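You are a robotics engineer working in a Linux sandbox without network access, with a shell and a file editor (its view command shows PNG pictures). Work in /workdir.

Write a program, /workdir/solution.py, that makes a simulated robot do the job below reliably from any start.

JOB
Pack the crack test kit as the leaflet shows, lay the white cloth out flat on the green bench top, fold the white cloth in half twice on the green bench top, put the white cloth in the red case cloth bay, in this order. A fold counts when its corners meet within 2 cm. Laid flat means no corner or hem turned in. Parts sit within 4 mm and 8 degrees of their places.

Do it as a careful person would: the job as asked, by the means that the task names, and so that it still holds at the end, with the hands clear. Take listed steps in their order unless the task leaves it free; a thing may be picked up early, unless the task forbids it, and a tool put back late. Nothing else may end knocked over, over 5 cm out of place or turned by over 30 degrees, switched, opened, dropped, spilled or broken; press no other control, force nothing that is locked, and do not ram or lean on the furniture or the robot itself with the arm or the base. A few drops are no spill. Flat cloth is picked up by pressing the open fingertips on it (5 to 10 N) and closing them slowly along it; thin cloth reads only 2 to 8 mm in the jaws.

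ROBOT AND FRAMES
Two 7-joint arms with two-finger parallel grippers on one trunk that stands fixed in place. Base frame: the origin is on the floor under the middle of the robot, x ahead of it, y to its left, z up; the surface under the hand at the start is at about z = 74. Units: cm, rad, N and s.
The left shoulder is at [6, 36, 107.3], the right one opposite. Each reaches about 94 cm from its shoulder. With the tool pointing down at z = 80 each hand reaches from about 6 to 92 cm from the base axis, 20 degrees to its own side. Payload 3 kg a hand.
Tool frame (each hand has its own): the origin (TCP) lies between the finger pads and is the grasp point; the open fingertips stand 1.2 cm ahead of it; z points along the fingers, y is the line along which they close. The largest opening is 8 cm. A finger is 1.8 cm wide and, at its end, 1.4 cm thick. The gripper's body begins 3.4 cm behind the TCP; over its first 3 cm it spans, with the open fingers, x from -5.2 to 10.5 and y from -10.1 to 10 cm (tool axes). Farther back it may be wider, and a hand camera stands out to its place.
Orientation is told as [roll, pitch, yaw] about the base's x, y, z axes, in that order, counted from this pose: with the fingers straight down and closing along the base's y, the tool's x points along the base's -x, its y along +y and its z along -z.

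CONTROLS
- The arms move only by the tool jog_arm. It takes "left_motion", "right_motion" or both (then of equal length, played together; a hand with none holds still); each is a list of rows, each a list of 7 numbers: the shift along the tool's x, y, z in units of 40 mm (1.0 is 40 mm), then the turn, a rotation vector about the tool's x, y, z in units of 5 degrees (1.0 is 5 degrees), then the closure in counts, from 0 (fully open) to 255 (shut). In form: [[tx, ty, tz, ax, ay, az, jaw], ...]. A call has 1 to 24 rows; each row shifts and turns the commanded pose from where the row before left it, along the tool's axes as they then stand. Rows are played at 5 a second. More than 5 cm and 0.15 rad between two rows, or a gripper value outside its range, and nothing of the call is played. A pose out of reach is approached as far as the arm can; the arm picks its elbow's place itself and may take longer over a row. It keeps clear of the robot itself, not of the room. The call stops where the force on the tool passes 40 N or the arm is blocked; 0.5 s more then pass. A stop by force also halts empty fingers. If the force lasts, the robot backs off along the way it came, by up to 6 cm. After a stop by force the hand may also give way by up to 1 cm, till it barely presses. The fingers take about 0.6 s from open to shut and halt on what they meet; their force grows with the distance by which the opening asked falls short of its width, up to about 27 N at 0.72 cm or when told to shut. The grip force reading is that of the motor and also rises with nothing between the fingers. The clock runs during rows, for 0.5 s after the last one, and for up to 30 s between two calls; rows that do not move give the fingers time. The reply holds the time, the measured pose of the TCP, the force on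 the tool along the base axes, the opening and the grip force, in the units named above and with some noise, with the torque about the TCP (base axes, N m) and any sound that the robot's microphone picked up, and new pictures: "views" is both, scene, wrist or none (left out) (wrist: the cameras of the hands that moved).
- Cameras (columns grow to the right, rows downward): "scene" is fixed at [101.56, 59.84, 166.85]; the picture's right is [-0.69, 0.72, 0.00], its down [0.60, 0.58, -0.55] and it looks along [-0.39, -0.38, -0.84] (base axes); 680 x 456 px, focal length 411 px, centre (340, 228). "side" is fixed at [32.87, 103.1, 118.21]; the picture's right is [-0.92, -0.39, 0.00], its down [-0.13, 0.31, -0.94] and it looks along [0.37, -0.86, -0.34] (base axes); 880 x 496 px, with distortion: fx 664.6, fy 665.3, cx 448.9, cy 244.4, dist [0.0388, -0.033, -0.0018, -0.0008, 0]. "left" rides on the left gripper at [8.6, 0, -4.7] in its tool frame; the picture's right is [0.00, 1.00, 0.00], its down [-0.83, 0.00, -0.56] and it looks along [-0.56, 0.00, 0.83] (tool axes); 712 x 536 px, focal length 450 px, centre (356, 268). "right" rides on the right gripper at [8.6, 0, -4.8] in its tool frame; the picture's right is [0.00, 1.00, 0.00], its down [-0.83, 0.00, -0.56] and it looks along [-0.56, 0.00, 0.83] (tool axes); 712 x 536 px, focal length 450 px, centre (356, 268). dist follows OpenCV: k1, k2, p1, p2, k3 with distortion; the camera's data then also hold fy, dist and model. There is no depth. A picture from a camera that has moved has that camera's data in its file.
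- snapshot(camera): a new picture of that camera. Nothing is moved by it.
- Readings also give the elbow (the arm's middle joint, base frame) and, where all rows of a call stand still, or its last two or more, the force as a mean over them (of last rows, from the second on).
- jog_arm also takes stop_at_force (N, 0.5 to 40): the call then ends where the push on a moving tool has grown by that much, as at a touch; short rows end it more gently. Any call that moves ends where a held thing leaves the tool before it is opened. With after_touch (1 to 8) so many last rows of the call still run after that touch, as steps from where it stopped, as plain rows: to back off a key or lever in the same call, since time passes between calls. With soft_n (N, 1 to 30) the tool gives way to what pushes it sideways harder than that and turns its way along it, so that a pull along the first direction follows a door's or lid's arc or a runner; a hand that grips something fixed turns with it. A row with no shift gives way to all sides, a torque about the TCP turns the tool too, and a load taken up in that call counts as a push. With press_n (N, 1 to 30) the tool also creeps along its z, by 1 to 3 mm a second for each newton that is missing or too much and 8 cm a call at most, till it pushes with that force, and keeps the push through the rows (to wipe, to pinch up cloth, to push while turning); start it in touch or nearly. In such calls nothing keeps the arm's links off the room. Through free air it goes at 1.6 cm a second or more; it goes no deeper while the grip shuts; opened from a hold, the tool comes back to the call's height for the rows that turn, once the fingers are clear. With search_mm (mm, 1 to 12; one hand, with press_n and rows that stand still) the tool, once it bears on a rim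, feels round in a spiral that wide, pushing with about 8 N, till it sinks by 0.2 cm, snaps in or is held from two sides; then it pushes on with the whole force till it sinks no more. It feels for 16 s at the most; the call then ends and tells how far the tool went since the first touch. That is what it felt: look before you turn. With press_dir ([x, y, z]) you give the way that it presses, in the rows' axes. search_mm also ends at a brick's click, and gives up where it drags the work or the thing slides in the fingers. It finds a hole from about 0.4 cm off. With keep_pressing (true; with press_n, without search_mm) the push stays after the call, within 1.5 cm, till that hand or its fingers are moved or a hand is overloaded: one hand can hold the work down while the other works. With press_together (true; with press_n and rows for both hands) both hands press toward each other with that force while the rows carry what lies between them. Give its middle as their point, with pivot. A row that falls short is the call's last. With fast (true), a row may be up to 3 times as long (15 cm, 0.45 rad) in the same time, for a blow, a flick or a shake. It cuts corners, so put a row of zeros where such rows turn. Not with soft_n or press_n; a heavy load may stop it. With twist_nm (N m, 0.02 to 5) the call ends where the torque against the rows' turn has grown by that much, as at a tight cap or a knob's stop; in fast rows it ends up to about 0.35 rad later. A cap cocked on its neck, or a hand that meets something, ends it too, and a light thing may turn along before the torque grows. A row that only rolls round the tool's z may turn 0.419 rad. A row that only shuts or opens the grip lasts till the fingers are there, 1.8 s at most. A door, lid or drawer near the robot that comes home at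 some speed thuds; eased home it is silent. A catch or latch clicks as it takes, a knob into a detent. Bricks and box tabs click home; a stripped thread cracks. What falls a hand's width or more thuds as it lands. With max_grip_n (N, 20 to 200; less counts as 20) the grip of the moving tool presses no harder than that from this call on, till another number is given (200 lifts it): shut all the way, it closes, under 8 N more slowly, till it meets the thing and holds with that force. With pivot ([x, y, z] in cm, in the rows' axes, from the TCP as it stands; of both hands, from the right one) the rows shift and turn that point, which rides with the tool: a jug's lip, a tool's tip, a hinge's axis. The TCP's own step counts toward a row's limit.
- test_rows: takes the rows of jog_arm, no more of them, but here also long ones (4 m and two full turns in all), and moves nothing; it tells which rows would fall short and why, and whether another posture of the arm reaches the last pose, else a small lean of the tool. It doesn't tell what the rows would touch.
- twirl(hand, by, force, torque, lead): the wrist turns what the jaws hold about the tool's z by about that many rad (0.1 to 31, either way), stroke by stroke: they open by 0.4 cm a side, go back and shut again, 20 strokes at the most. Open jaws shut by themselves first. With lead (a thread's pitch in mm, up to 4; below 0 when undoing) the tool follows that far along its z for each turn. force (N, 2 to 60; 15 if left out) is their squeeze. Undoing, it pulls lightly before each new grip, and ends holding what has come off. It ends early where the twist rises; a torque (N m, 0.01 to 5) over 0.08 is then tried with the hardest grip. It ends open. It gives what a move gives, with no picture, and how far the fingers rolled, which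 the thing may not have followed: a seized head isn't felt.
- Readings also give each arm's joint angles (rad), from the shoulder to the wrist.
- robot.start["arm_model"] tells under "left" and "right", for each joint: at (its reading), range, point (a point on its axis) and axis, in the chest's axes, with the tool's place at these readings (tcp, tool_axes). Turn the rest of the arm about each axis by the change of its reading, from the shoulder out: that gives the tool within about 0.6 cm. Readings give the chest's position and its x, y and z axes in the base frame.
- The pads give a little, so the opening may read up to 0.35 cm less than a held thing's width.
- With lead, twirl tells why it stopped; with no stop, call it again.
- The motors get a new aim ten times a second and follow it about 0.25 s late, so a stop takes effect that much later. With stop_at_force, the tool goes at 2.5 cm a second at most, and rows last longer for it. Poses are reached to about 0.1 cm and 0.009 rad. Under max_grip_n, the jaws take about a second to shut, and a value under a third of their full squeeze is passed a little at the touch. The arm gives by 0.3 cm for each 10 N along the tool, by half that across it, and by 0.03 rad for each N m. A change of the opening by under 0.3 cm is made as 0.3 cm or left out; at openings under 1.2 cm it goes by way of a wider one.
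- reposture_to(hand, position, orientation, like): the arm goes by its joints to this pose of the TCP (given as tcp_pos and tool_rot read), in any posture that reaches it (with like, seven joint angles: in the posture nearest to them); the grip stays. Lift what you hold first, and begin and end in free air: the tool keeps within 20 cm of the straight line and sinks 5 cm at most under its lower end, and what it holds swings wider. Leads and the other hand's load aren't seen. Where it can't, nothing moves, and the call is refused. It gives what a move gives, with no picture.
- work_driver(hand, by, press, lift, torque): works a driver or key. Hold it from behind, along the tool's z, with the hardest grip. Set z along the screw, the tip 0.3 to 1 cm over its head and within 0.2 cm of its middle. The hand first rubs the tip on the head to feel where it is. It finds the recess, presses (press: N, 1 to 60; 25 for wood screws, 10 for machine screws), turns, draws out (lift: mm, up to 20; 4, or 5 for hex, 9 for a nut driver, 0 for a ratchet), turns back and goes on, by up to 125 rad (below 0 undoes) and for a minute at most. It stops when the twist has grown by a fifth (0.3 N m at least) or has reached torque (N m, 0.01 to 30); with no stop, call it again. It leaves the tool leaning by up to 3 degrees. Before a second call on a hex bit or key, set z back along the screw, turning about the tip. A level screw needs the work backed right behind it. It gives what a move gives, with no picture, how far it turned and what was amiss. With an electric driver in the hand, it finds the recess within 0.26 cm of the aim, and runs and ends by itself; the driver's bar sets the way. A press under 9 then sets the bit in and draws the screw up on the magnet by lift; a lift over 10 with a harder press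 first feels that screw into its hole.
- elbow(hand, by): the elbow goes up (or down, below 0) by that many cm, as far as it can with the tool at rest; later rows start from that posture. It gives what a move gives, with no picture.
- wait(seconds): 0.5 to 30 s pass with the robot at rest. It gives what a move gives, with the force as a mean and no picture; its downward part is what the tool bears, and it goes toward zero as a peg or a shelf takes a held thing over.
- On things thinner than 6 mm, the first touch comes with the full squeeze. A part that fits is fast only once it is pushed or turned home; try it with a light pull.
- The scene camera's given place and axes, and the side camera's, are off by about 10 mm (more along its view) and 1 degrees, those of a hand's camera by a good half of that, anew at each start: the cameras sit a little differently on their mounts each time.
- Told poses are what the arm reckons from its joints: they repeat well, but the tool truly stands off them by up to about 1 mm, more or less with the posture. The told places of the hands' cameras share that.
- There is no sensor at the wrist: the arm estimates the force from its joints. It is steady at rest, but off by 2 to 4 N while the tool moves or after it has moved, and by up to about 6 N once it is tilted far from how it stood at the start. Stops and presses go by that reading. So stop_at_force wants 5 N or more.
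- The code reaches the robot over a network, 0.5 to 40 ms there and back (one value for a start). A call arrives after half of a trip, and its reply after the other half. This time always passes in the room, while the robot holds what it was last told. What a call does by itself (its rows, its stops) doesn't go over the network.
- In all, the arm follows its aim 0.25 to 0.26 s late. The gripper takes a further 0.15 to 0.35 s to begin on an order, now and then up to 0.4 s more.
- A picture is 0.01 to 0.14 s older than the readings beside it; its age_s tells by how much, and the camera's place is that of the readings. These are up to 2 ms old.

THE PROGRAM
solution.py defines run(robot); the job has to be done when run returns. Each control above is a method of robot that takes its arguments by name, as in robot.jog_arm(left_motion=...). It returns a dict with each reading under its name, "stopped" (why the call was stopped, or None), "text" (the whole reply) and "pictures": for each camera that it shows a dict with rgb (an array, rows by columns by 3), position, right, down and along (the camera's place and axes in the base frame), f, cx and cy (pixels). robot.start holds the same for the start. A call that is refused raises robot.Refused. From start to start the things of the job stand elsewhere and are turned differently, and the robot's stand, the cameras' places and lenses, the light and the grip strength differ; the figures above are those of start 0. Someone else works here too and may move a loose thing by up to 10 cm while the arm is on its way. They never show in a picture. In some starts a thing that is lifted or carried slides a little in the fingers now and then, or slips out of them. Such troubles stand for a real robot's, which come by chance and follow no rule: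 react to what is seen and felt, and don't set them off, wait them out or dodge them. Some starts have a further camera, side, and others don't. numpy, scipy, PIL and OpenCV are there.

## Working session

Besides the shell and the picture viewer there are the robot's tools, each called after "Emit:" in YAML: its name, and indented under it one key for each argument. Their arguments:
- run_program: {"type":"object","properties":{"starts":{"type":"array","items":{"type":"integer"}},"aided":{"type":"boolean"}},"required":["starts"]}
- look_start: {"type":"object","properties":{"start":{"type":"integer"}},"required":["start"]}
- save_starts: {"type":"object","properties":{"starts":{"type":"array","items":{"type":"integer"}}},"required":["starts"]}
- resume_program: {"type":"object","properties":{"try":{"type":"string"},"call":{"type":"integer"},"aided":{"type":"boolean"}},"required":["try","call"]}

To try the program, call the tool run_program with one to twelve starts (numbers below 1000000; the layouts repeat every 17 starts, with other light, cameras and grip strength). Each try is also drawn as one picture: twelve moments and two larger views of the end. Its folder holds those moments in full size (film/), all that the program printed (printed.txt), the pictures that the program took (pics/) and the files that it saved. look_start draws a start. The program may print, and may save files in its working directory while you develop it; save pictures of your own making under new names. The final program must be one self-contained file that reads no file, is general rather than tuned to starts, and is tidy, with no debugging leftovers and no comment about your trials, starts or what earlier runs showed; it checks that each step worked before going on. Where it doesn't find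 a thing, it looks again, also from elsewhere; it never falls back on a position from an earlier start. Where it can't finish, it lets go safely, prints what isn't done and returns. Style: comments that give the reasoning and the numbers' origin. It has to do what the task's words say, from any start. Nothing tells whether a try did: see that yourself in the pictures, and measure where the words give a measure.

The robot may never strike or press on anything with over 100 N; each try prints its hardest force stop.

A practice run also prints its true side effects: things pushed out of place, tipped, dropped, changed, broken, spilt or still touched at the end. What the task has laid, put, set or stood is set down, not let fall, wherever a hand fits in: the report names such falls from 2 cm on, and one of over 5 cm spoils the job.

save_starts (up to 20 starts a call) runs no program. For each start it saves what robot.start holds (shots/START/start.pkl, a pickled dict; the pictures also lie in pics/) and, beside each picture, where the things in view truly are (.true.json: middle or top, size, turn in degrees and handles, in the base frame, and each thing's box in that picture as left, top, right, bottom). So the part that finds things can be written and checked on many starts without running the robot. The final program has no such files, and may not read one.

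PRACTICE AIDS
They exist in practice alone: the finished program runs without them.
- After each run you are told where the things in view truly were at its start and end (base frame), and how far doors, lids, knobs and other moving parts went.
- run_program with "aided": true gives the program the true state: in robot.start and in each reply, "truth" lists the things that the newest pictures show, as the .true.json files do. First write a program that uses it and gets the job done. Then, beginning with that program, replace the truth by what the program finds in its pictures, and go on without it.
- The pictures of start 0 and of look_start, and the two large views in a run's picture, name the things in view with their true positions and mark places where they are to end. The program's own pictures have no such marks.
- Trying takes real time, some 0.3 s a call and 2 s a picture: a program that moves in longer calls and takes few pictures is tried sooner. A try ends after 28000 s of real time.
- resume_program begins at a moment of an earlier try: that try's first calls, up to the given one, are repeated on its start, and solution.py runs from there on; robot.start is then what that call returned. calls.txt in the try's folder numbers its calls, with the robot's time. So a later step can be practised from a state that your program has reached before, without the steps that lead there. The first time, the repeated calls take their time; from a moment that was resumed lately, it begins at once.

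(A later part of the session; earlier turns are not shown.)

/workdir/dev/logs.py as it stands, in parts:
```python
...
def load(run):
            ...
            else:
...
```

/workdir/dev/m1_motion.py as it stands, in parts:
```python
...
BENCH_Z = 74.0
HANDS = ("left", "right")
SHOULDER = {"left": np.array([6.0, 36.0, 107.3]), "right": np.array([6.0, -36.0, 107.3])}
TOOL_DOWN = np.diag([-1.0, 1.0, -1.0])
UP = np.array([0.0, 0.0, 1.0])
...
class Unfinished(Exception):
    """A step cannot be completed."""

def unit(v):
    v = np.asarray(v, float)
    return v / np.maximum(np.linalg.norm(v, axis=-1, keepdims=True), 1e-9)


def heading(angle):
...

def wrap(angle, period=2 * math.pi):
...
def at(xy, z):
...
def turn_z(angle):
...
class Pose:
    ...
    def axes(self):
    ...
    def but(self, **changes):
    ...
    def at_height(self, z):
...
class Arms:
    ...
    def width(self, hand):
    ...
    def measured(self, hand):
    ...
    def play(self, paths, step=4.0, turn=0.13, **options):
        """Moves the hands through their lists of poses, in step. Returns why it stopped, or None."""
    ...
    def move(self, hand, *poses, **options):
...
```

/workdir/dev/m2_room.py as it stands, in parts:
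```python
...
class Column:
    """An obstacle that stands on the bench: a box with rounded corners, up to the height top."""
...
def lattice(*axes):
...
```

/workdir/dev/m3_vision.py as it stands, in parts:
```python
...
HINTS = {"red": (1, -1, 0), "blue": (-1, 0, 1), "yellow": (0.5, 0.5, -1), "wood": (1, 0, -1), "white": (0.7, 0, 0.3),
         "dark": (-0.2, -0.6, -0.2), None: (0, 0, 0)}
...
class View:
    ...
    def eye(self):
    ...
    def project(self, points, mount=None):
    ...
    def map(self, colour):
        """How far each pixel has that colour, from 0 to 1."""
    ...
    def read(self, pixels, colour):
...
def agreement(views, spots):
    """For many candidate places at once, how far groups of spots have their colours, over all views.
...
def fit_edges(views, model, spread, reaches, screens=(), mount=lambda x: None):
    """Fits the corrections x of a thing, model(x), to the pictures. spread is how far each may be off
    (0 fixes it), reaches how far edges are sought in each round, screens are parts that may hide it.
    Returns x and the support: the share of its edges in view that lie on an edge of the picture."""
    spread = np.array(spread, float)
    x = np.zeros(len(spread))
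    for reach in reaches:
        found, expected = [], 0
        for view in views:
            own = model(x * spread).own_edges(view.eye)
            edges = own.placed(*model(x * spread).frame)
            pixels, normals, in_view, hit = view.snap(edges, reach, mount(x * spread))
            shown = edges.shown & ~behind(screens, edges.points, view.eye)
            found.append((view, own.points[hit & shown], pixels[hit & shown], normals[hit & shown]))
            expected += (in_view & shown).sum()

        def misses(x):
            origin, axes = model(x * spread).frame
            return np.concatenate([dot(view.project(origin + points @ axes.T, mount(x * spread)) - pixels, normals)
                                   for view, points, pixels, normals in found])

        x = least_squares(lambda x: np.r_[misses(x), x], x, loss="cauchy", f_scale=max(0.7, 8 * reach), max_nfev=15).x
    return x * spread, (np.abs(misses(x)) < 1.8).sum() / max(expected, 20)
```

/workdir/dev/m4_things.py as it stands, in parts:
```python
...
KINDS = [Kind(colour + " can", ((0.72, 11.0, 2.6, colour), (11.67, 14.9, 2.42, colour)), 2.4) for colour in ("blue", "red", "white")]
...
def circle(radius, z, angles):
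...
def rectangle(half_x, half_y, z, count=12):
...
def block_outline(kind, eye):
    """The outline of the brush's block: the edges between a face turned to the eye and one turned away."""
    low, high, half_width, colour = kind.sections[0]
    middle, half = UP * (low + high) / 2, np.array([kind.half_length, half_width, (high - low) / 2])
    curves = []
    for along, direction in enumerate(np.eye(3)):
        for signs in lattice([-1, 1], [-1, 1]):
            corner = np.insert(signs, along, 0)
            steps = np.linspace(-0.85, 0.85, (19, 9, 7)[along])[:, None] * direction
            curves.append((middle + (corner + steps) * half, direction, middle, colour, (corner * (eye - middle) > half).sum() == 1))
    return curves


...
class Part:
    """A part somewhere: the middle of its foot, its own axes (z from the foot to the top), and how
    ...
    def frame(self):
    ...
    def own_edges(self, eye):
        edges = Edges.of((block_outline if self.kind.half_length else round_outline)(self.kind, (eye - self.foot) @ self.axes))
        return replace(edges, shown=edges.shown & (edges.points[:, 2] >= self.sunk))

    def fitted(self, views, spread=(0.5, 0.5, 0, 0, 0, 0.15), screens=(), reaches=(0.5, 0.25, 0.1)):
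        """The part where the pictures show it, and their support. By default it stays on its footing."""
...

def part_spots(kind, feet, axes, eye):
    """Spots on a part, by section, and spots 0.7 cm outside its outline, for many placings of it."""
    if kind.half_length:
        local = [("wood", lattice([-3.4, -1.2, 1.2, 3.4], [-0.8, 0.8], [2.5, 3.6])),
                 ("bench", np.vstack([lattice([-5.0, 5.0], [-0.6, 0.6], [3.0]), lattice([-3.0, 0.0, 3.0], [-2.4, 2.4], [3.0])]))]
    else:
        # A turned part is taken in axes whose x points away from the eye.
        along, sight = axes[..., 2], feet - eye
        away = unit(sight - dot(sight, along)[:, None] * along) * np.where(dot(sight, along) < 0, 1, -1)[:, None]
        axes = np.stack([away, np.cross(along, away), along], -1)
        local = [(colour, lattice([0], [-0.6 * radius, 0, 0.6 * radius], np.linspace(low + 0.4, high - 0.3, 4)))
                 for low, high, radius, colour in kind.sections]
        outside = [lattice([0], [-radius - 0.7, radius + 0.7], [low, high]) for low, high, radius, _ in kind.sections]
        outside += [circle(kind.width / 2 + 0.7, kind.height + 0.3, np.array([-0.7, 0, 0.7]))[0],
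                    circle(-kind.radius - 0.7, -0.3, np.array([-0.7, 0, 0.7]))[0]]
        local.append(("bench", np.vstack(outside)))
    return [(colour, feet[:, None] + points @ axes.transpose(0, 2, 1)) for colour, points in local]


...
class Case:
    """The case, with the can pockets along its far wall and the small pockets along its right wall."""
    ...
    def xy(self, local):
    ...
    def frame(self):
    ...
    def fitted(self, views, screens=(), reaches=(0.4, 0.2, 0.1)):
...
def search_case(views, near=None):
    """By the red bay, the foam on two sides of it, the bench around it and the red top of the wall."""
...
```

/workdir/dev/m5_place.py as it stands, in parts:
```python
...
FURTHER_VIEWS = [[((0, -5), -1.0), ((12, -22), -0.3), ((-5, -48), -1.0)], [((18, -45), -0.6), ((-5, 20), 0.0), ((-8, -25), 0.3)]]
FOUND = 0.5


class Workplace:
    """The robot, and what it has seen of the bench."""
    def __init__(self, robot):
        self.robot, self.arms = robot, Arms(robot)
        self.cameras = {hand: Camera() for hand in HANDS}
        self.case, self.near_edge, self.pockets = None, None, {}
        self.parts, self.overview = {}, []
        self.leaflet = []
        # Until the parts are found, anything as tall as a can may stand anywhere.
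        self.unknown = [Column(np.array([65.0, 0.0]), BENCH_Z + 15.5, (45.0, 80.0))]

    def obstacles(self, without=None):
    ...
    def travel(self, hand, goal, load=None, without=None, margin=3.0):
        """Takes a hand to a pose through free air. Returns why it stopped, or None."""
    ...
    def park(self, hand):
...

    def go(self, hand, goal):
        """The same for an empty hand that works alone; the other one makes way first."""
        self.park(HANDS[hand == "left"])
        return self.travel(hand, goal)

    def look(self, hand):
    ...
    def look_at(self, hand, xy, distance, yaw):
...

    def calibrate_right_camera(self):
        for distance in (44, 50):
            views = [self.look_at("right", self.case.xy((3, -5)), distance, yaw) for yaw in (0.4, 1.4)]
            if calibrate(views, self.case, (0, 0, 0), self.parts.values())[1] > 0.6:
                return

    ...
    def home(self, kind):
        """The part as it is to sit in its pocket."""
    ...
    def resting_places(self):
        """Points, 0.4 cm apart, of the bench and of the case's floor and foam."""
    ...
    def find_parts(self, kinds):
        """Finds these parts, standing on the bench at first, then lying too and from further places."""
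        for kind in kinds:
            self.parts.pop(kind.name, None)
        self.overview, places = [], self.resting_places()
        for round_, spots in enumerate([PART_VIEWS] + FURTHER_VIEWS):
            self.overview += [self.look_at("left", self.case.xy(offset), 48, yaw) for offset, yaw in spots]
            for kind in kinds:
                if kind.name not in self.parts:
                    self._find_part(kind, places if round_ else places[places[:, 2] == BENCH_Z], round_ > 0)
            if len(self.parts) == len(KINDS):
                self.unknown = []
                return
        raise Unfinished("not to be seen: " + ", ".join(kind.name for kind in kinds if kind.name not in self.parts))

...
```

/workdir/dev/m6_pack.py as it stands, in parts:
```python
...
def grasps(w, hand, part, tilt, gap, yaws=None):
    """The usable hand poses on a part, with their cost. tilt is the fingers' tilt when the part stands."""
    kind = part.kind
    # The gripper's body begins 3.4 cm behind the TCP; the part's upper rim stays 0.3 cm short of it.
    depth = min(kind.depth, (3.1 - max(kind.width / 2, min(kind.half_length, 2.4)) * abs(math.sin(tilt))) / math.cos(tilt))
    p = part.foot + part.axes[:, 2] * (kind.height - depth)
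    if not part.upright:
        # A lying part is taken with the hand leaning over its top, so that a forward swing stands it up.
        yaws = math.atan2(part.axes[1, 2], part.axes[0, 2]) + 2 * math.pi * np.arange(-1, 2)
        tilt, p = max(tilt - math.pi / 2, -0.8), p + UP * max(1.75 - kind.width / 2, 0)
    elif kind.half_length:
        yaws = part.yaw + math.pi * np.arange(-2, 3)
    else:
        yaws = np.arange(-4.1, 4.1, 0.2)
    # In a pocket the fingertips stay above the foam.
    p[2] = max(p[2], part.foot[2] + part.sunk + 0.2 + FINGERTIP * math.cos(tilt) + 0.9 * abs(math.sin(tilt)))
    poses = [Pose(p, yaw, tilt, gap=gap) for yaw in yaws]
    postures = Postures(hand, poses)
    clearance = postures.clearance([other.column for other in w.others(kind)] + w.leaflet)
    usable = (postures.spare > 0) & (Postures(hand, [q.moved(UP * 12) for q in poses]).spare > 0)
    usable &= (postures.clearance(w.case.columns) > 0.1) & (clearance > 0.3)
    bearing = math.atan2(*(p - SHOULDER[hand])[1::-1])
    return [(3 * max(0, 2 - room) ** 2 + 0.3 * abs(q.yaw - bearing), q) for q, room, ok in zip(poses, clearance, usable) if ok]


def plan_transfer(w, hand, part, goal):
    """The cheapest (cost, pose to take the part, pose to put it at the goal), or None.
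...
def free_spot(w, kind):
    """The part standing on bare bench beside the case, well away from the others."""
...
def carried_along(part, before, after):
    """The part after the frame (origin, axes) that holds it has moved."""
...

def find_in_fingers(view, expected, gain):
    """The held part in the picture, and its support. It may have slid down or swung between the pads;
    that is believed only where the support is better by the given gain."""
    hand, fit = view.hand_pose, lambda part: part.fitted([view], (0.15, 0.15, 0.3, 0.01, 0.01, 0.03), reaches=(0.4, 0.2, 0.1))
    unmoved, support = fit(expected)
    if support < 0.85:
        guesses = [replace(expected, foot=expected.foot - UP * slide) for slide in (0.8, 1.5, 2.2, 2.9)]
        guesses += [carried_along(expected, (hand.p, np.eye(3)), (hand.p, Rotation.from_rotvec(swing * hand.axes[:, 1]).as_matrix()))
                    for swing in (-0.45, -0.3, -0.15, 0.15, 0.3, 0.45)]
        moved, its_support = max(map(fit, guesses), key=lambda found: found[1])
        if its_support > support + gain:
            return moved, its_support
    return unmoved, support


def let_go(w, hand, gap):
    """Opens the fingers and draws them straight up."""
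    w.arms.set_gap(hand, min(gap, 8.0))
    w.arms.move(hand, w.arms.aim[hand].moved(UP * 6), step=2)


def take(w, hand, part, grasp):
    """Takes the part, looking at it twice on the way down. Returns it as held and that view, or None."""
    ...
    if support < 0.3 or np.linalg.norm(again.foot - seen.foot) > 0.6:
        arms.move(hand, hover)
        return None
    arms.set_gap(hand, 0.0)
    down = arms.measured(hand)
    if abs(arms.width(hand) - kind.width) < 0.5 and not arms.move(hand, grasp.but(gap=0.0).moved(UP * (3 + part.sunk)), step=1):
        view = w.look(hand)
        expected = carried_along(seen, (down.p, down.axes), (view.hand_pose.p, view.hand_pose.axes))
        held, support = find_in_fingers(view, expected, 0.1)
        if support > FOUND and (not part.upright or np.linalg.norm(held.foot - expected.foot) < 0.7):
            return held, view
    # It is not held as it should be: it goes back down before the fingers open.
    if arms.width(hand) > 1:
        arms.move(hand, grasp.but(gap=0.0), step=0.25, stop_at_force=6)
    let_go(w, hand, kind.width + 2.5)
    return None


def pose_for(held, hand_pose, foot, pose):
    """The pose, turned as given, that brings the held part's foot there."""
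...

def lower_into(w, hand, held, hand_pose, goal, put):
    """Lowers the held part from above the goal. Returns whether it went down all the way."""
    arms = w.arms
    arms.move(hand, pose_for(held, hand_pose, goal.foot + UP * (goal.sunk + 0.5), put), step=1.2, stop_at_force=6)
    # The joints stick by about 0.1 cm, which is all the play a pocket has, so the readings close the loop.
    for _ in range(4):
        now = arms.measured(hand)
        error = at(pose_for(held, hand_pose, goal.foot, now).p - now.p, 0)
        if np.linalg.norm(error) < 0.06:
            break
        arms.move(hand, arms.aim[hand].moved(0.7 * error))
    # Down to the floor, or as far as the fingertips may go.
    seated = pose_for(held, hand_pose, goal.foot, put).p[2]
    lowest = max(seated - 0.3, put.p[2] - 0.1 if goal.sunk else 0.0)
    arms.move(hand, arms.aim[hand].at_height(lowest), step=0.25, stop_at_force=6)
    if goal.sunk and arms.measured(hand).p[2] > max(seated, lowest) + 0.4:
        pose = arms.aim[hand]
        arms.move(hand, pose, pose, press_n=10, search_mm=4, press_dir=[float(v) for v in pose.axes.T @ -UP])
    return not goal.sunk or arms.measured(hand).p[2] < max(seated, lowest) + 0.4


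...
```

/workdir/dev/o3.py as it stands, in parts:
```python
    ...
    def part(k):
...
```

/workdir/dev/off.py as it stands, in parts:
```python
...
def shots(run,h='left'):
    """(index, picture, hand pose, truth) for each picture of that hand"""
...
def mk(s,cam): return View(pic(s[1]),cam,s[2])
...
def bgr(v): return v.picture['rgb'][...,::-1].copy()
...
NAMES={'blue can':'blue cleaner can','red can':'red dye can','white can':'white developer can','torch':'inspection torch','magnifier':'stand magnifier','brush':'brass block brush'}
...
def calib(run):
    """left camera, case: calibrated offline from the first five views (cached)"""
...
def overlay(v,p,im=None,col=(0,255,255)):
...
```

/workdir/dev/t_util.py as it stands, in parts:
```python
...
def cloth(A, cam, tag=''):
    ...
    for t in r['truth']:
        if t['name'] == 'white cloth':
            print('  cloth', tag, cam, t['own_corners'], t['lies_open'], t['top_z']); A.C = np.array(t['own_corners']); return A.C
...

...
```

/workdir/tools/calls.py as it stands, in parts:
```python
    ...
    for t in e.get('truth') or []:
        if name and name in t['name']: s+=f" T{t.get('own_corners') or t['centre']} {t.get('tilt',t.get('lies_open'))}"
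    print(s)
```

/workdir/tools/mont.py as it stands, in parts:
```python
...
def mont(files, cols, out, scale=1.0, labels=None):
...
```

View /workdir/view/a.png

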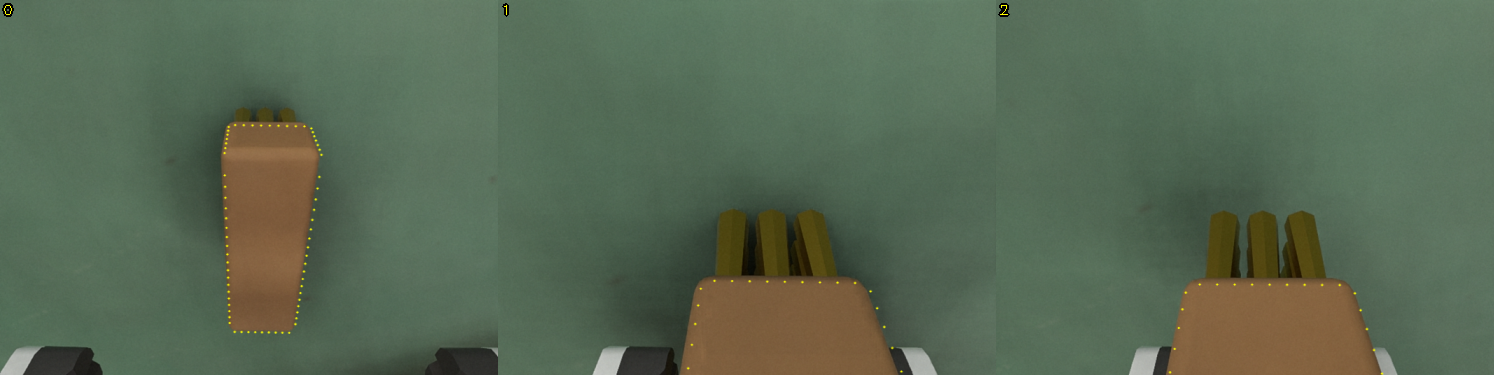

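```bash
cd /workdir && cat > /tmp/b.py <<'E'
exec(open('/workdir/dev/off.py').read())
import re
CX={0:(60.5,35),6:(60.5,35),9:(60.5,35),12:(60.5,35),1:(55.5,25),7:(55.5,25),2:(55.5,30),4:(55.5,30),3:(50.5,20),13:(50.5,20),5:(55.5,35),8:(65.5,35),10:(50.5,25),11:(60.5,20),14:(45.5,35),15:(55.5,40),16:(60.5,30)}
for d in sorted(glob.glob('/workdir/runs/044_*')):
    n=int(d.split('start')[1]); c=np.array(CX[n%17]); L=open(d+'/notes.txt').read().split('\n')
    cal=[re.search(r'case\[([^\]]*)\]',l).group(1) for l in L if 'calibrate' in l][0]
    fits=[np.array(eval(re.search(r'case(\[[^\]]*\])',l).group(1)))-c for l in L if 'Case.fitted' in l and int(l[1:].split()[0])>32]
    T={}
    for _,_,e in load(d.split('/')[-1]):
        for t in e.get('truth') or []: T[t['name']]=t
    print(n,np.array(eval(cal))-c,'|',' '.join('%+.2f,%+.2f'%tuple(f) for f in fits[:8]),'|',[ (np.array(T[NAMES[k]]['centre'][:2])-c).round(1).tolist() for k in list(NAMES)[:4]], [t['centre'][:2] for k,t in T.items() if 'case' in k and 'bay' not in k][:1])
E
python /tmp/b.py
```

```text
17 [0.13 0.1 ] | +0.18,+0.04 +0.15,+0.05 +0.13,-0.02 +0.26,+0.05 +0.08,-0.01 +0.15,+0.04 | [[12.1, 10.4], [12.1, 1.0], [12.1, -8.6], [4.1, -11.4]] [[60.5, 35.0]]
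19 [-0.04 -0.06] | -0.01,-0.07 -0.01,-0.09 -0.02,-0.12 +0.00,-0.09 -0.02,-0.06 | [[12.1, 10.4], [11.9, 0.9], [12.0, -8.5], [4.2, -11.4]] [[55.5, 30.0]]
21 [ 0.12 -0.06] | +0.20,-0.13 +0.25,-0.14 +0.12,-0.10 +0.15,-0.12 +0.08,-0.14 +0.01,-0.21 +0.12,-0.21 | [[12.0, 10.4], [12.1, 0.9], [12.1, -8.6], [4.3, -11.3]] [[55.5, 30.0]]
22 [-0.09  0.02] | -0.13,+0.06 -0.03,+0.00 -0.08,-0.02 -0.09,-0.01 -0.07,+0.02 | [[12.0, 10.6], [12.1, 0.9], [12.1, -8.5], [4.3, -11.4]] [[55.5, 35.0]]
23 [-0.1   0.06] | -0.09,+0.06 -0.09,+0.05 -0.04,+0.03 -0.06,+0.10 -0.05,+0.09 -0.04,+0.06 | [[12.1, 10.4], [12.1, 0.9], [12.1, -8.5], [4.3, -11.3]] [[60.5, 35.0]]
26 [0.05 0.03] | +0.09,+0.02 +0.00,+0.02 -0.01,-0.02 -0.02,+0.00 -0.03,+0.01 | [[12.1, 10.5], [12.0, 1.0], [12.1, -8.6], [4.2, -11.3]] [[60.5, 35.0]]
27 [0.06 0.02] | +0.04,+0.00 +0.03,+0.05 +0.03,-0.04 +0.03,-0.02 +0.06,-0.05 +0.06,-0.12 | [[12.1, 10.6], [12.1, 0.9], [12.1, -8.5], [4.3, -11.4]] [[50.5, 25.0]]
28 [ 0.02 -0.04] | +0.06,-0.05 -0.03,+0.06 -0.01,-0.08 +0.03,-0.06 +0.07,-0.05 | [[11.9, 10.4], [11.9, 0.9], [12.0, -8.6], [4.2, -11.4]] [[60.4, 20.0]]
29 [-0.04  0.09] | +0.06,+0.06 -0.01,+0.07 -0.07,+0.03 -0.03,+0.09 -0.02,+0.10 | [[11.9, 10.6], [12.0, 0.9], [12.0, -8.6], [4.3, -11.3]] [[60.5, 35.0]]
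31 [-0.01  0.03] | +0.04,-0.05 -0.01,-0.03 -0.07,-0.05 +0.00,-0.04 -0.02,-0.02 | [[12.1, 10.4], [12.0, 1.0], [12.0, -8.6], [4.3, -11.4]] [[45.5, 35.0]]
32 [0.11 0.03] | +0.13,+0.04 +0.10,+0.08 +0.11,+0.07 +0.09,+0.04 | [[12.1, 10.5], [12.0, 1.0], [12.0, -8.6], [9.8, -20.7]] [[55.5, 40.0]]
33 [0.09 0.08] | +0.10,+0.06 +0.07,+0.04 +0.14,+0.09 +0.11,+0.08 +0.06,+0.10 +0.08,+0.10 | [[12.0, 10.4], [12.0, 0.9], [12.1, -8.5], [4.2, -11.3]] [[60.5, 30.0]]
```

```bash
cd /workdir && python - <<'E'
import re
p='dev/m3_vision.py'; s=open(p).read()
s=s.replace("max(expected, 20)","max(expected, 16)")
open(p,'w').write(s)

p='dev/m4_things.py'; s=open(p).read()
s=s.replace("(19, 9, 7)[along]","(21, 13, 13)[along]")
s=s.replace('''        return replace(edges, shown=edges.shown & (edges.points[:, 2] >= self.sunk))
''','''        # In a pocket the foam hides its foot, and its dark pieces do not stand out against the foam.
        lost = (edges.points[:, 2] < self.sunk) | ((edges.hints == HINTS["dark"]).all(1) & (self.sunk > 0))
        return replace(edges, shown=edges.shown & ~lost)
''')
s=s.replace('''def part_spots(kind, feet, axes, eye):''','''def is_there(part, views, screens):
    """Whether the pictures show the part at its place: by its edges, by its colour, and in a
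    pocket by the red floor being covered."""
    kind = part.kind
    low, high, radius, colour = kind.sections[0]
    seen, support = part.fitted(views, (0.2, 0.2, 0.3, 0, 0, 0.05), screens, (0.4, 0.2, 0.1))
    body = part.foot + lattice([0], [0], np.linspace(max(low, part.sunk) + 0.5, high - 0.3, 6)) @ part.axes.T
    floor = part.foot + circle(0.6 * radius, 0, np.arange(6) * math.pi / 3)[0]
    coloured, red = agreement(views, lambda eye: [(colour, body), ("red", floor)])
    covered = not part.sunk or colour == "red" or red < 0.15
    return bool(support > 0.45 and coloured > 0.3 and covered and np.linalg.norm(seen.foot - part.foot) < (0.6 if part.sunk else 1.2))


def part_spots(kind, feet, axes, eye):''')
open(p,'w').write(s)
E
cat > /tmp/b.py <<'E'
exec(open('/workdir/dev/off.py').read())
import collections
# every left view late in the runs: is_there(home) against truth
res=collections.defaultdict(list)
for d in sorted(glob.glob('/workdir/runs/044_*')):
    run=d.split('/')[-1]; cam,case,rc=calib(run); S=shots(run); T={}
    pockets=dict(zip(['white can','red can','blue can'],Case.CAN_POCKETS)); pockets.update(Case.SMALL_POCKETS)
    for s in S[6:]:
        T.update(s[3]); v=None
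        for k in KINDS:
            pk=pockets[k.name]; home=Part(k,at(case.xy(pk),Case.FLOOR),turn_z(case.yaw),(3.6 if 'can' in k.name else 2.0))
            t=T.get(NAMES[k.name])
            if not t: continue
            pose=s[2]; near=np.linalg.norm(pose.p[:2]-home.foot[:2])<1 and pose.gap>k.width+.4 and pose.p[2]>home.foot[2]+k.height+2
            v=v or mk(s,cam); px=v.project(home.foot+UP*2); far=abs(px-[356,268]).max()<120 and 25<np.linalg.norm(v.eye-home.foot)<50 and pose.gap>7.5
            if not(near or far): continue
            there=np.linalg.norm(np.array(t['centre'])-home.foot-UP*k.height/2)<.6
            low, high, radius, colour = k.sections[0]; part=home; views=[v]
            seen,sup=part.fitted(views, (0.2, 0.2, 0.3, 0, 0, 0.05), (), (0.4, 0.2, 0.1))
            body = part.foot + lattice([0], [0], np.linspace(max(low, part.sunk) + 0.5, high - 0.3, 6)) @ part.axes.T
            floor = part.foot + circle(0.6 * radius, 0, np.arange(6) * math.pi / 3)[0]
            col, red = agreement(views, lambda eye: [(colour, body), ("red", floor)])
            res[k.name,'near' if near else 'far',bool(there)].append((sup,col,red,np.linalg.norm(seen.foot-part.foot),is_there(home,[v],())))
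for k in sorted(res):
    a=np.array(res[k],float); print(k,len(a),'min',a.min(0)[:4],'max',a.max(0)[:4],'yes',a[:,4].sum())
E
time python /tmp/b.py
```

```text
('blue can', 'near', True) 12 min [0.82 0.5  0.   0.03] max [0.92 0.83 0.   0.17] yes 12.0
('brush', 'far', False) 9 min [0.59 0.   1.   0.16] max [1.   0.   1.   0.65] yes 0.0
('brush', 'near', True) 3 min [0.91 1.   0.   0.07] max [1.   1.   0.   0.14] yes 3.0
('magnifier', 'far', False) 10 min [0.33 0.   0.93 0.02] max [0.71 0.   1.   3.24] yes 0.0
('magnifier', 'far', True) 33 min [0.75 0.12 0.   0.09] max [1.   1.   0.   2.69] yes 12.0
('magnifier', 'near', True) 11 min [0.   0.45 0.   0.  ] max [1.   1.   0.   0.85] yes 1.0
('red can', 'far', False) 1 min [0.24 1.   1.   1.26] max [0.24 1.   1.   1.26] yes 0.0
('red can', 'far', True) 8 min [0.9  1.   0.33 0.11] max [0.99 1.   1.   0.31] yes 8.0
('red can', 'near', False) 1 min [0.25 0.57 0.81 0.24] max [0.25 0.57 0.81 0.24] yes 0.0
('red can', 'near', True) 12 min [0.76 0.67 0.33 0.05] max [0.89 1.   1.   0.15] yes 12.0
('torch', 'far', False) 14 min [0.1  0.   0.87 0.1 ] max [0.64 0.   1.   6.1 ] yes 0.0
('torch', 'far', True) 37 min [0.87 0.67 0.   0.04] max [1.   0.83 0.   0.9 ] yes 32.0
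('torch', 'near', True) 11 min [0.66 1.   0.   0.05] max [0.84 1.   0.   0.29] yes 11.0
('white can', 'far', False) 6 min [0.03 0.   1.   0.14] max [0.24 0.   1.   1.27] yes 0.0
('white can', 'far', True) 17 min [0.95 0.83 0.   0.13] max [1.   1.   0.17 0.41] yes 16.0
('white can', 'near', False) 1 min [0.13 0.   1.   0.32] max [0.13 0.   1.   0.32] yes 0.0
('white can', 'near', True) 12 min [0.79 0.67 0.   0.03] max [0.91 0.83 0.   0.15] yes 12.0
real	1m46.877s
user	1m48.844s
sys	0m2.568s
```

```bash
cd /workdir && cat > /tmp/b.py <<'E'
exec(open('/workdir/dev/off.py').read())
ims=[]
for d in sorted(glob.glob('/workdir/runs/044_*')):
    run=d.split('/')[-1]; cam,case,rc=calib(run); S=shots(run); T={}; k=KINDS[4]
    for s in S[6:]:
        T.update(s[3]); home=Part(k,at(case.xy(Case.SMALL_POCKETS[k.name]),Case.FLOOR),turn_z(case.yaw),2.0); pose=s[2]
        if np.linalg.norm(pose.p[:2]-home.foot[:2])<1 and pose.gap>k.width+.4 and pose.p[2]>home.foot[2]+k.height+2:
            v=mk(s,cam); seen,sup=home.fitted([v],(0.2,0.2,0.0,0,0,0),(),(0.4,0.2,0.1)); im=overlay(v,home); overlay(v,seen,im,(255,0,255))
            c=v.project(home.foot+UP*4).astype(int); im=cv2.copyMakeBorder(im,150,150,150,150,0)[c[1]+30:c[1]+270,c[0]+30:c[0]+270]
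            ims.append(im); print(run,s[0],round(sup,2),(seen.foot-home.foot).round(2),T[NAMES[k.name]]['centre'][2],T[NAMES[k.name]].get('tilt'))
mont(ims,6,'/workdir/view/a.png',1)
E
python /tmp/b.py
```

```text
044_start17 115 0.54 [-0.14 -0.08  0.  ] 76.7 0
044_start19 106 0.46 [0.05 0.01 0.  ] 76.7 0
044_start21 126 0.46 [ 0.18 -0.24  0.  ] 76.7 0
044_start22 108 0.54 [-0.21  0.07  0.  ] 76.7 0
044_start26 144 0.0 [0. 0. 0.] 76.7 0
044_start27 117 0.62 [ 0.12 -0.28  0.  ] 76.7 0
044_start28 111 0.46 [ 0.02 -0.17  0.  ] 76.7 0
044_start29 145 0.5 [ 0.16 -0.05  0.  ] 76.7 0
044_start31 124 0.62 [ 0.21 -0.16  0.  ] 76.7 0
044_start32 115 0.46 [ 0.17 -0.11  0.  ] 76.7 0
044_start33 106 0.58 [0.3 0.  0. ] 76.7 0
```

View /workdir/view/a.png

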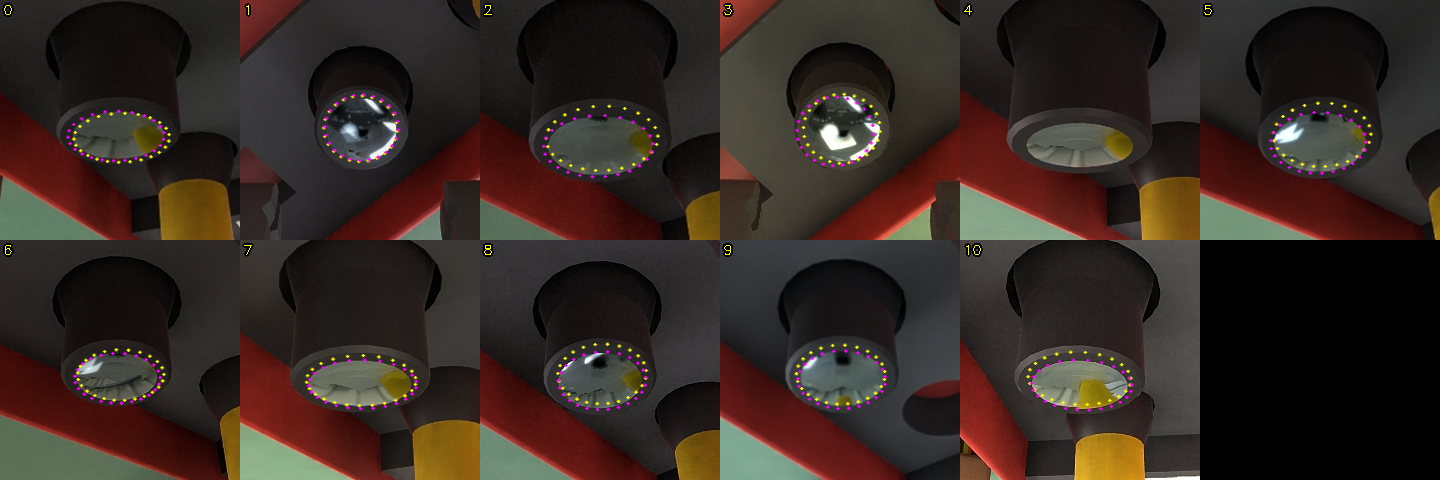

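```bash
cd /workdir && python - <<'E'
p='dev/m4_things.py'; s=open(p).read()
s=s.replace('''        # In a pocket the foam hides its foot, and its dark pieces do not stand out against the foam.
        lost = (edges.points[:, 2] < self.sunk) | ((edges.hints == HINTS["dark"]).all(1) & (self.sunk > 0))
        return replace(edges, shown=edges.shown & ~lost)
''','''        return replace(edges, shown=edges.shown & (edges.points[:, 2] >= self.sunk))
''')
a=s.index('def is_there'); b=s.index('def part_spots')
s=s[:a]+'''def is_there(part, views, screens):
    """Whether the pictures show the part at its place: by its colour, by its edges (but a dark part
    has none against the foam), and in a pocket by the red floor being covered."""
    low, high, radius, colour = part.kind.sections[0]
    seen, support = part.fitted(views, (0.2, 0.2, 0, 0, 0, 0.05), screens, (0.4, 0.2, 0.1))
    outlined = support > 0.45 and np.linalg.norm(seen.foot - part.foot) < (0.6 if part.sunk else 1.2)
    body = part.foot + lattice([0], [0], np.linspace(max(low, part.sunk) + 0.5, high - 0.3, 6)) @ part.axes.T
    floor = part.foot + circle(0.6 * radius, 0, np.arange(6) * math.pi / 3)[0]
    coloured, red, green = agreement(views, lambda eye: [(colour, body), ("red", floor), ("bench", floor)])
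    if part.sunk and colour == "dark":
        return coloured > 0.1 and red + green < 0.15
    return coloured > 0.3 and outlined and (not part.sunk or colour == "red" or red < 0.3)


'''+s[b:]
open(p,'w').write(s)

p='dev/m5_place.py'; s=open(p).read()
s=s.replace('''        # Until the parts are found, anything as tall as a can may stand anywhere.
        self.unknown = [Column(np.array([65.0, 0.0]), BENCH_Z + 15.5, (45.0, 80.0))]
''','''        self.unknown = ANYWHERE
''')
s=s.replace('''FOUND = 0.5
''','''FOUND = 0.5
# Until the parts are found, anything as tall as a can may stand anywhere.
ANYWHERE = [Column(np.array([65.0, 0.0]), BENCH_Z + 15.5, (45.0, 80.0))]
''')
s=s.replace('''        self.overview, places = [], self.resting_places()
''','''        self.overview, self.unknown, places = [], ANYWHERE, self.resting_places()
''')
s=s.replace('''    def calibrate_right_camera(self):''','''    def follow_case(self):
        """Finds the case again where it has been moved; what is packed has gone along."""
        views = [self.look_at("left", self.case.xy((2, -2)), 46, yaw) for yaw in (0.0, -1.0)]
        case, support = search_case(views)
        if support < 0.6:
            raise Unfinished("the case is not to be seen")
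        self.case = case
        self.parts = {name: self.home(part.kind) if part.sunk else part for name, part in self.parts.items()}

    def calibrate_right_camera(self):''')
s=s.replace('''    def go(self, hand, goal):
        """The same for an empty hand that works alone; the other one makes way first."""
        self.park(HANDS[hand == "left"])
        return self.travel(hand, goal)
''','''    def go(self, hand, goal):
        """The same for an empty hand that works alone; the other one makes way first."""
        self.park(other(hand))
        return self.travel(hand, goal)
''')
open(p,'w').write(s)

p='dev/m1_motion.py'; s=open(p).read()
s=s.replace('''def unit(v):''','''def other(hand):
    return HANDS[hand == "left"]


def unit(v):''')
open(p,'w').write(s)
E
grep -n "other" dev/m*.py | grep -v others | cut -c1-170
```

```text
dev/m1_motion.py:22:def other(hand):
dev/m1_motion.py:71:    def toward(self, other, share):
dev/m1_motion.py:74:            (other.p, other.yaw, other.tilt, other.roll, other.gap))))
dev/m4_things.py:174:            middles = middles[other.column.distance(middles * [1, 1, 0]) > 1.0]
dev/m5_place.py:39:        """The same for an empty hand that works alone; the other one makes way first."""
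dev/m5_place.py:40:        self.park(other(hand))
dev/m6_pack.py:32:    Tilt costs, since it lowers the wrist and the camera toward the other parts."""
```

```bash
cd /workdir && python - <<'E'
p='dev/m1_motion.py'; s=open(p).read()
s=s.replace('''def other(hand):
    return HANDS[hand == "left"]


''','').replace('''HANDS = ("left", "right")
''','''HANDS = ("left", "right")
OTHER = {"left": "right", "right": "left"}
''')
open(p,'w').write(s)
p='dev/m5_place.py'; s=open(p).read()
s=s.replace("self.park(other(hand))","self.park(OTHER[hand])")
open(p,'w').write(s)

p='dev/m6_pack.py'; s=open(p).read()
s=s.replace('''    depth = min(kind.depth, (3.1''','''    depth = min(kind.depth - 0.5 * abs(math.sin(tilt)), (3.1''')
a=s.index('def find_in_fingers'); b=s.index('def let_go')
s=s[:a]+'''def find_in_fingers(view, expected, gain, may_swing):
    """The held part in the picture, and its support. It may have slid down, or, taken lying, swung
    between the pads; that is believed only where the support is better by the given gain."""
    hand, fit = view.hand_pose, lambda part: part.fitted([view], (0.15, 0.15, 0.3, 0.01, 0.01, 0.03), reaches=(0.4, 0.2, 0.1))
    unmoved, support = fit(expected)
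    if support < 0.85:
        guesses = [replace(expected, foot=expected.foot - UP * slide) for slide in (0.8, 1.5, 2.2, 2.9)]
        guesses += [carried_along(expected, (hand.p, np.eye(3)), (hand.p, Rotation.from_rotvec(swing * hand.axes[:, 1]).as_matrix()))
                    for swing in (-0.45, -0.3, -0.15, 0.15, 0.3, 0.45) if may_swing]
        moved, its_support = max(map(fit, guesses), key=lambda found: found[1])
        if its_support > max(support + gain, FOUND):
            return moved, its_support
    return unmoved, support


'''+s[b:]
s=s.replace("find_in_fingers(view, expected, 0.1)\n        if support > FOUND and","find_in_fingers(view, expected, 0.1, not part.upright)\n        if support > 0.4 and")
a=s.index('def lower_into')
s=s[:a]+'''# A pocket leaves a part 0.1 to 0.15 cm of play. Where it meets the rim, it is tried in rings around the aim.
TRIAL_OFFSETS = [np.zeros(3)] + [at(radius * heading(math.pi + 2 * math.pi * step / count), 0)
                                 for radius, count in ((0.22, 6), (0.45, 9)) for step in sorted(range(count), key=lambda i: min(i, count - i))]


def lower_into(w, hand, held, hand_pose, goal, put):
    """Lowers the held part from above the goal. Returns whether it went in."""
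    arms = w.arms
    seated = pose_for(held, hand_pose, goal.foot, put).p[2]
    # Down to the floor, or as far as the fingertips may go.
    lowest, over = max(seated - 0.3, put.p[2] - 0.1 if goal.sunk else 0.0), seated + goal.sunk + 0.5
    for offset in TRIAL_OFFSETS:
        arms.move(hand, pose_for(held, hand_pose, goal.foot + offset, put).at_height(over), step=1.2, stop_at_force=6)
        # The joints stick by about 0.1 cm, which is all the play there is, so the readings close the loop.
        for _ in range(3):
            now = arms.measured(hand)
            error = at(pose_for(held, hand_pose, goal.foot + offset, now).p - now.p, 0)
            if np.linalg.norm(error) < 0.06:
                break
            arms.move(hand, arms.aim[hand].moved(0.7 * error))
        arms.move(hand, arms.aim[hand].at_height(lowest), step=0.25, stop_at_force=6)
        # A part that has slid a little in the fingers reaches the floor early.
        reached = arms.measured(hand).p[2]
        if not goal.sunk or reached < max(seated + 1.4, lowest + 0.25):
            return True
        over = reached + 0.6
        arms.move(hand, arms.aim[hand].at_height(over))
        if arms.width(hand) < 1:
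            break
    return False


def transfer(w, hand, part, goal, grasp, put):
    """Takes the part and sets it at the goal. Returns whether it is seen there afterwards."""
    arms, kind = w.arms, part.kind
    taken = take(w, hand, part, grasp)
    if not taken:
        return False
    held, view = taken
    for _ in range(4):
        pose = view.hand_pose
        # The hand makes up for how the part leans or is turned in it.
        own = carried_along(held, (pose.p, pose.axes), (pose.p, put.axes))
        lean = math.atan2(own.axes[:2, 2] @ heading(put.yaw), own.axes[2, 2])
        put = put.but(tilt=put.tilt + lean * (abs(lean) > 0.03 and kind.height > 5),
                      yaw=put.yaw + wrap(goal.yaw - own.yaw, math.pi) * bool(kind.half_length))
        # 3 cm over the rim the pocket shows in front of the part, and a slide does no harm.
        over = pose_for(held, pose, goal.foot + UP * (goal.sunk + 3), put)
        corners = np.vstack([rectangle(max(kind.half_length, kind.radius), kind.radius, z, 3)[0] for z in (0, kind.height / 2)])
        load = (held.foot + corners @ held.axes.T - pose.p) @ pose.axes
        stopped = w.travel(hand, over, load, without=kind.name)
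        if arms.width(hand) < 1:
            let_go(w, hand, 8.0)
            return False
        if stopped:
            arms.move(hand, arms.aim[hand].moved(UP * 4))
        before, view = view, w.look(hand)
        held = carried_along(held, before.frame(), view.frame())
        seen, _ = find_in_fingers(view, held, 0.15, not part.upright)
        shifted = np.linalg.norm(seen.foot - held.foot) > 0.9
        if shifted:
            held = seen
        if stopped or shifted:
            continue
        if goal.sunk:
            case, support = w.case.fitted([view], w.others(kind) + [held])
            if support < 0.4:
                break
            if support > 0.7:
                goal = replace(goal, foot=at(case.xy(w.pockets[kind.name]), Case.FLOOR))
        if lower_into(w, hand, held, view.hand_pose, goal, put):
            let_go(w, hand, kind.width + 0.8)
            w.parts[kind.name] = goal
            return is_there(goal, [w.look(hand)], w.others(kind))
    # It does not go in, or the case is not where it was: the part is stood on the bench again.
    spot, put = free_spot(w, kind), put.but(gap=0.0)
    w.travel(hand, pose_for(held, view.hand_pose, spot.foot + UP * 3, put), load, without=kind.name)
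    lower_into(w, hand, held, view.hand_pose, spot, put)
    let_go(w, hand, kind.width + 1.6)
    w.parts[kind.name] = spot
    w.follow_case()
    return False


def find_again(w, kind):
    """After a mishap a part may be near where it was last, in its pocket, or anywhere else."""
    last, home, others = w.parts[kind.name], w.home(kind), w.others(kind)
    for part in [home] if last.sunk else [last, home]:
        views = [w.look_at("left", part.foot[:2], 36, yaw) for yaw in (-0.3, -1.5)]
        if not part.sunk:
            part = part.fitted(views, screens=others, reaches=(1.0, 0.5, 0.25, 0.1))[0]
        if is_there(part, views, others):
            w.parts[kind.name] = part
            return
    w.find_parts([part.kind for part in w.parts.values() if not part.sunk or part.kind == kind])


def pack_part(w, kind):
    for _ in range(9):
        part, goal, hand = w.parts[kind.name], w.home(kind), "left"
        if part.sunk:
            return
        plan = plan_transfer(w, hand, part, goal) if part.upright else None
        if not plan or plan[0] > 5:
            # From an awkward place, or lying, it is first stood where the left hand can take it well.
            spot = free_spot(w, kind)
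            relays = [(plan_transfer(w, either, part, spot), either) for either in HANDS]
            relays = [(relay[0], relay, either) for relay, either in relays if relay and (not plan or relay[0] < plan[0] - 2)]
            if relays and (not part.upright or np.linalg.norm(spot.foot - part.foot) > 4):
                (_, plan, hand), goal = min(relays, key=lambda relay: relay[0]), spot
        if not plan:
            raise Unfinished(f"no hand can get at the {kind.name}")
        if not transfer(w, hand, part, goal, *plan[1:]):
            find_again(w, kind)
    raise Unfinished(f"the {kind.name} is not in its pocket")


def is_gone(part, view):
    """Whether the picture shows bare bench where the part should be."""
    low, high, *_ = part.kind.sections[0]
    spots = part.foot + np.outer(np.linspace(low + 0.5, high - 0.5, 5), part.axes[:, 2])
    return view.read(view.project(spots), "bench").mean() > 0.5


def pack(w):
    for _ in range(3):
        for kind in KINDS:
            loose = [part for part in w.parts.values() if not part.sunk]
            if 0 < len(loose) < len(KINDS):
                # Someone may have moved a part meanwhile.
                view = w.look_at("left", np.mean([part.foot[:2] for part in loose], axis=0), 46, -1.3)
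                if any(is_gone(part, view) for part in loose):
                    w.find_parts([part.kind for part in loose])
            pack_part(w, kind)
        w.follow_case()
        missing = [kind for kind in KINDS if not is_there(w.home(kind), w.case_views, w.others(kind))]
        for kind in missing:
            find_again(w, kind)
        if all(part.sunk for part in w.parts.values()):
            return
    raise Unfinished("the parts do not stay in their pockets")
'''
s=s.replace('''        w.follow_case()
        missing = [kind for kind in KINDS if not is_there(w.home(kind), w.case_views, w.others(kind))]
        for kind in missing:
            find_again(w, kind)
''','''        views = w.follow_case()
        for kind in KINDS:
            if not is_there(w.home(kind), views, w.others(kind)):
                find_again(w, kind)
''')
open(p,'w').write(s)
p='dev/m5_place.py'; s=open(p).read()
s=s.replace('''        """Finds the case again where it has been moved; what is packed has gone along."""
        views = [self.look_at("left", self.case.xy((2, -2)), 46, yaw) for yaw in (0.0, -1.0)]
        case, support = search_case(views)
        if support < 0.6:
            raise Unfinished("the case is not to be seen")
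        self.case = case
        self.parts = {name: self.home(part.kind) if part.sunk else part for name, part in self.parts.items()}
''','''        """Finds the case again, as it may have been moved; what is packed has gone along. Returns the views."""
        views = [self.look_at("left", self.case.xy((2, -2)), 44, yaw) for yaw in (0.0, -1.0)]
        case, support = self.case.fitted(views, self.parts.values())
        if support < 0.6:
            case, support = search_case(views)
        if support < 0.4:
            raise Unfinished("the case is not to be seen")
        self.case = case
        self.parts = {name: self.home(part.kind) if part.sunk else part for name, part in self.parts.items()}
        return views
''')
open(p,'w').write(s)
E
cat > /tmp/b.py <<'E'
exec(open('/workdir/dev/off.py').read())
ims=[]
for n in (17,21,27,33):
    run=f'044_start{n}'; cam,case,rc=calib(run); R=shots(run,'right'); V=[mk(s,rc) for s in R[-2:]]
    print(case, R[-1][3]['white cloth'])
    xs=case.middle[0]+np.arange(45,-28,-.1); ys=case.middle[1]+np.arange(-25,-100,-.1)
    P=lattice(xs,ys,[74.2]).reshape(len(xs),len(ys),3)
    v=V[0]; px=v.project(P).astype(np.float32)
    im=cv2.remap(bgr(v),px[...,0],px[...,1],cv2.INTER_LINEAR)
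    for i,c in enumerate(R[-1][3]['white cloth']['own_corners']):
        q=(int((ys[0]-c[1])*10),int((xs[0]-c[0])*10)); cv2.circle(im,q,4,(0,0,255),1); cv2.putText(im,'ABCD'[i],q,0,.6,(0,0,255),1)
    ims.append(im)
mont(ims,2,'/workdir/view/a.png',1)
E
python /tmp/b.py
```

```text
Case(middle=array([60.63, 35.1 ]), yaw=np.float64(0.0015953086814758412)) {'name': 'white cloth', 'centre': [64.5, -20.3, 74.6], 'corners': [[82.1, -2.6, 74.1], [48.0, -15.8, 74.7], [50.5, -39.0, 75.4], [83.3, -13.5, 74.7]], 'top_z': 76.4, 'own_corners': [[53.1, -20.0, 74.2], [47.1, -36.6, 74.1], [78.0, -23.4, 74.1], [82.1, -2.6, 74.1]], 'lies_open': 0.54}
Case(middle=array([55.62, 29.94]), yaw=np.float64(0.0026456169632443835)) {'name': 'white cloth', 'centre': [62.6, -30.4, 74.6], 'corners': [[84.5, -18.4, 74.1], [48.0, -21.2, 74.7], [43.8, -44.2, 75.4], [82.6, -29.2, 74.7]], 'top_z': 76.4, 'own_corners': [[51.7, -26.7, 74.2], [41.2, -40.9, 74.1], [74.6, -37.3, 74.1], [84.5, -18.4, 74.1]], 'lies_open': 0.54}
Case(middle=array([50.56, 25.02]), yaw=np.float64(-0.0012334029476864863)) {'name': 'white cloth', 'centre': [57.4, -35.6, 74.6], 'corners': [[81.2, -28.0, 74.1], [44.9, -23.8, 74.7], [36.4, -45.6, 75.4], [77.2, -38.2, 74.7]], 'top_z': 76.4, 'own_corners': [[47.4, -29.9, 74.2], [34.4, -41.8, 74.1], [68.0, -44.5, 74.1], [81.2, -28.0, 74.1]], 'lies_open': 0.54}
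Case(middle=array([60.59, 30.08]), yaw=np.float64(0.0014346345295502745)) {'name': 'white cloth', 'centre': [63.9, -31.1, 74.6], 'corners': [[84.8, -17.4, 74.1], [48.7, -23.2, 74.7], [46.4, -46.5, 75.4], [83.8, -28.3, 74.7]], 'top_z': 76.4, 'own_corners': [[52.7, -28.3, 74.2], [43.5, -43.4, 74.1], [76.5, -37.0, 74.1], [84.8, -17.4, 74.1]], 'lies_open': 0.54}
```

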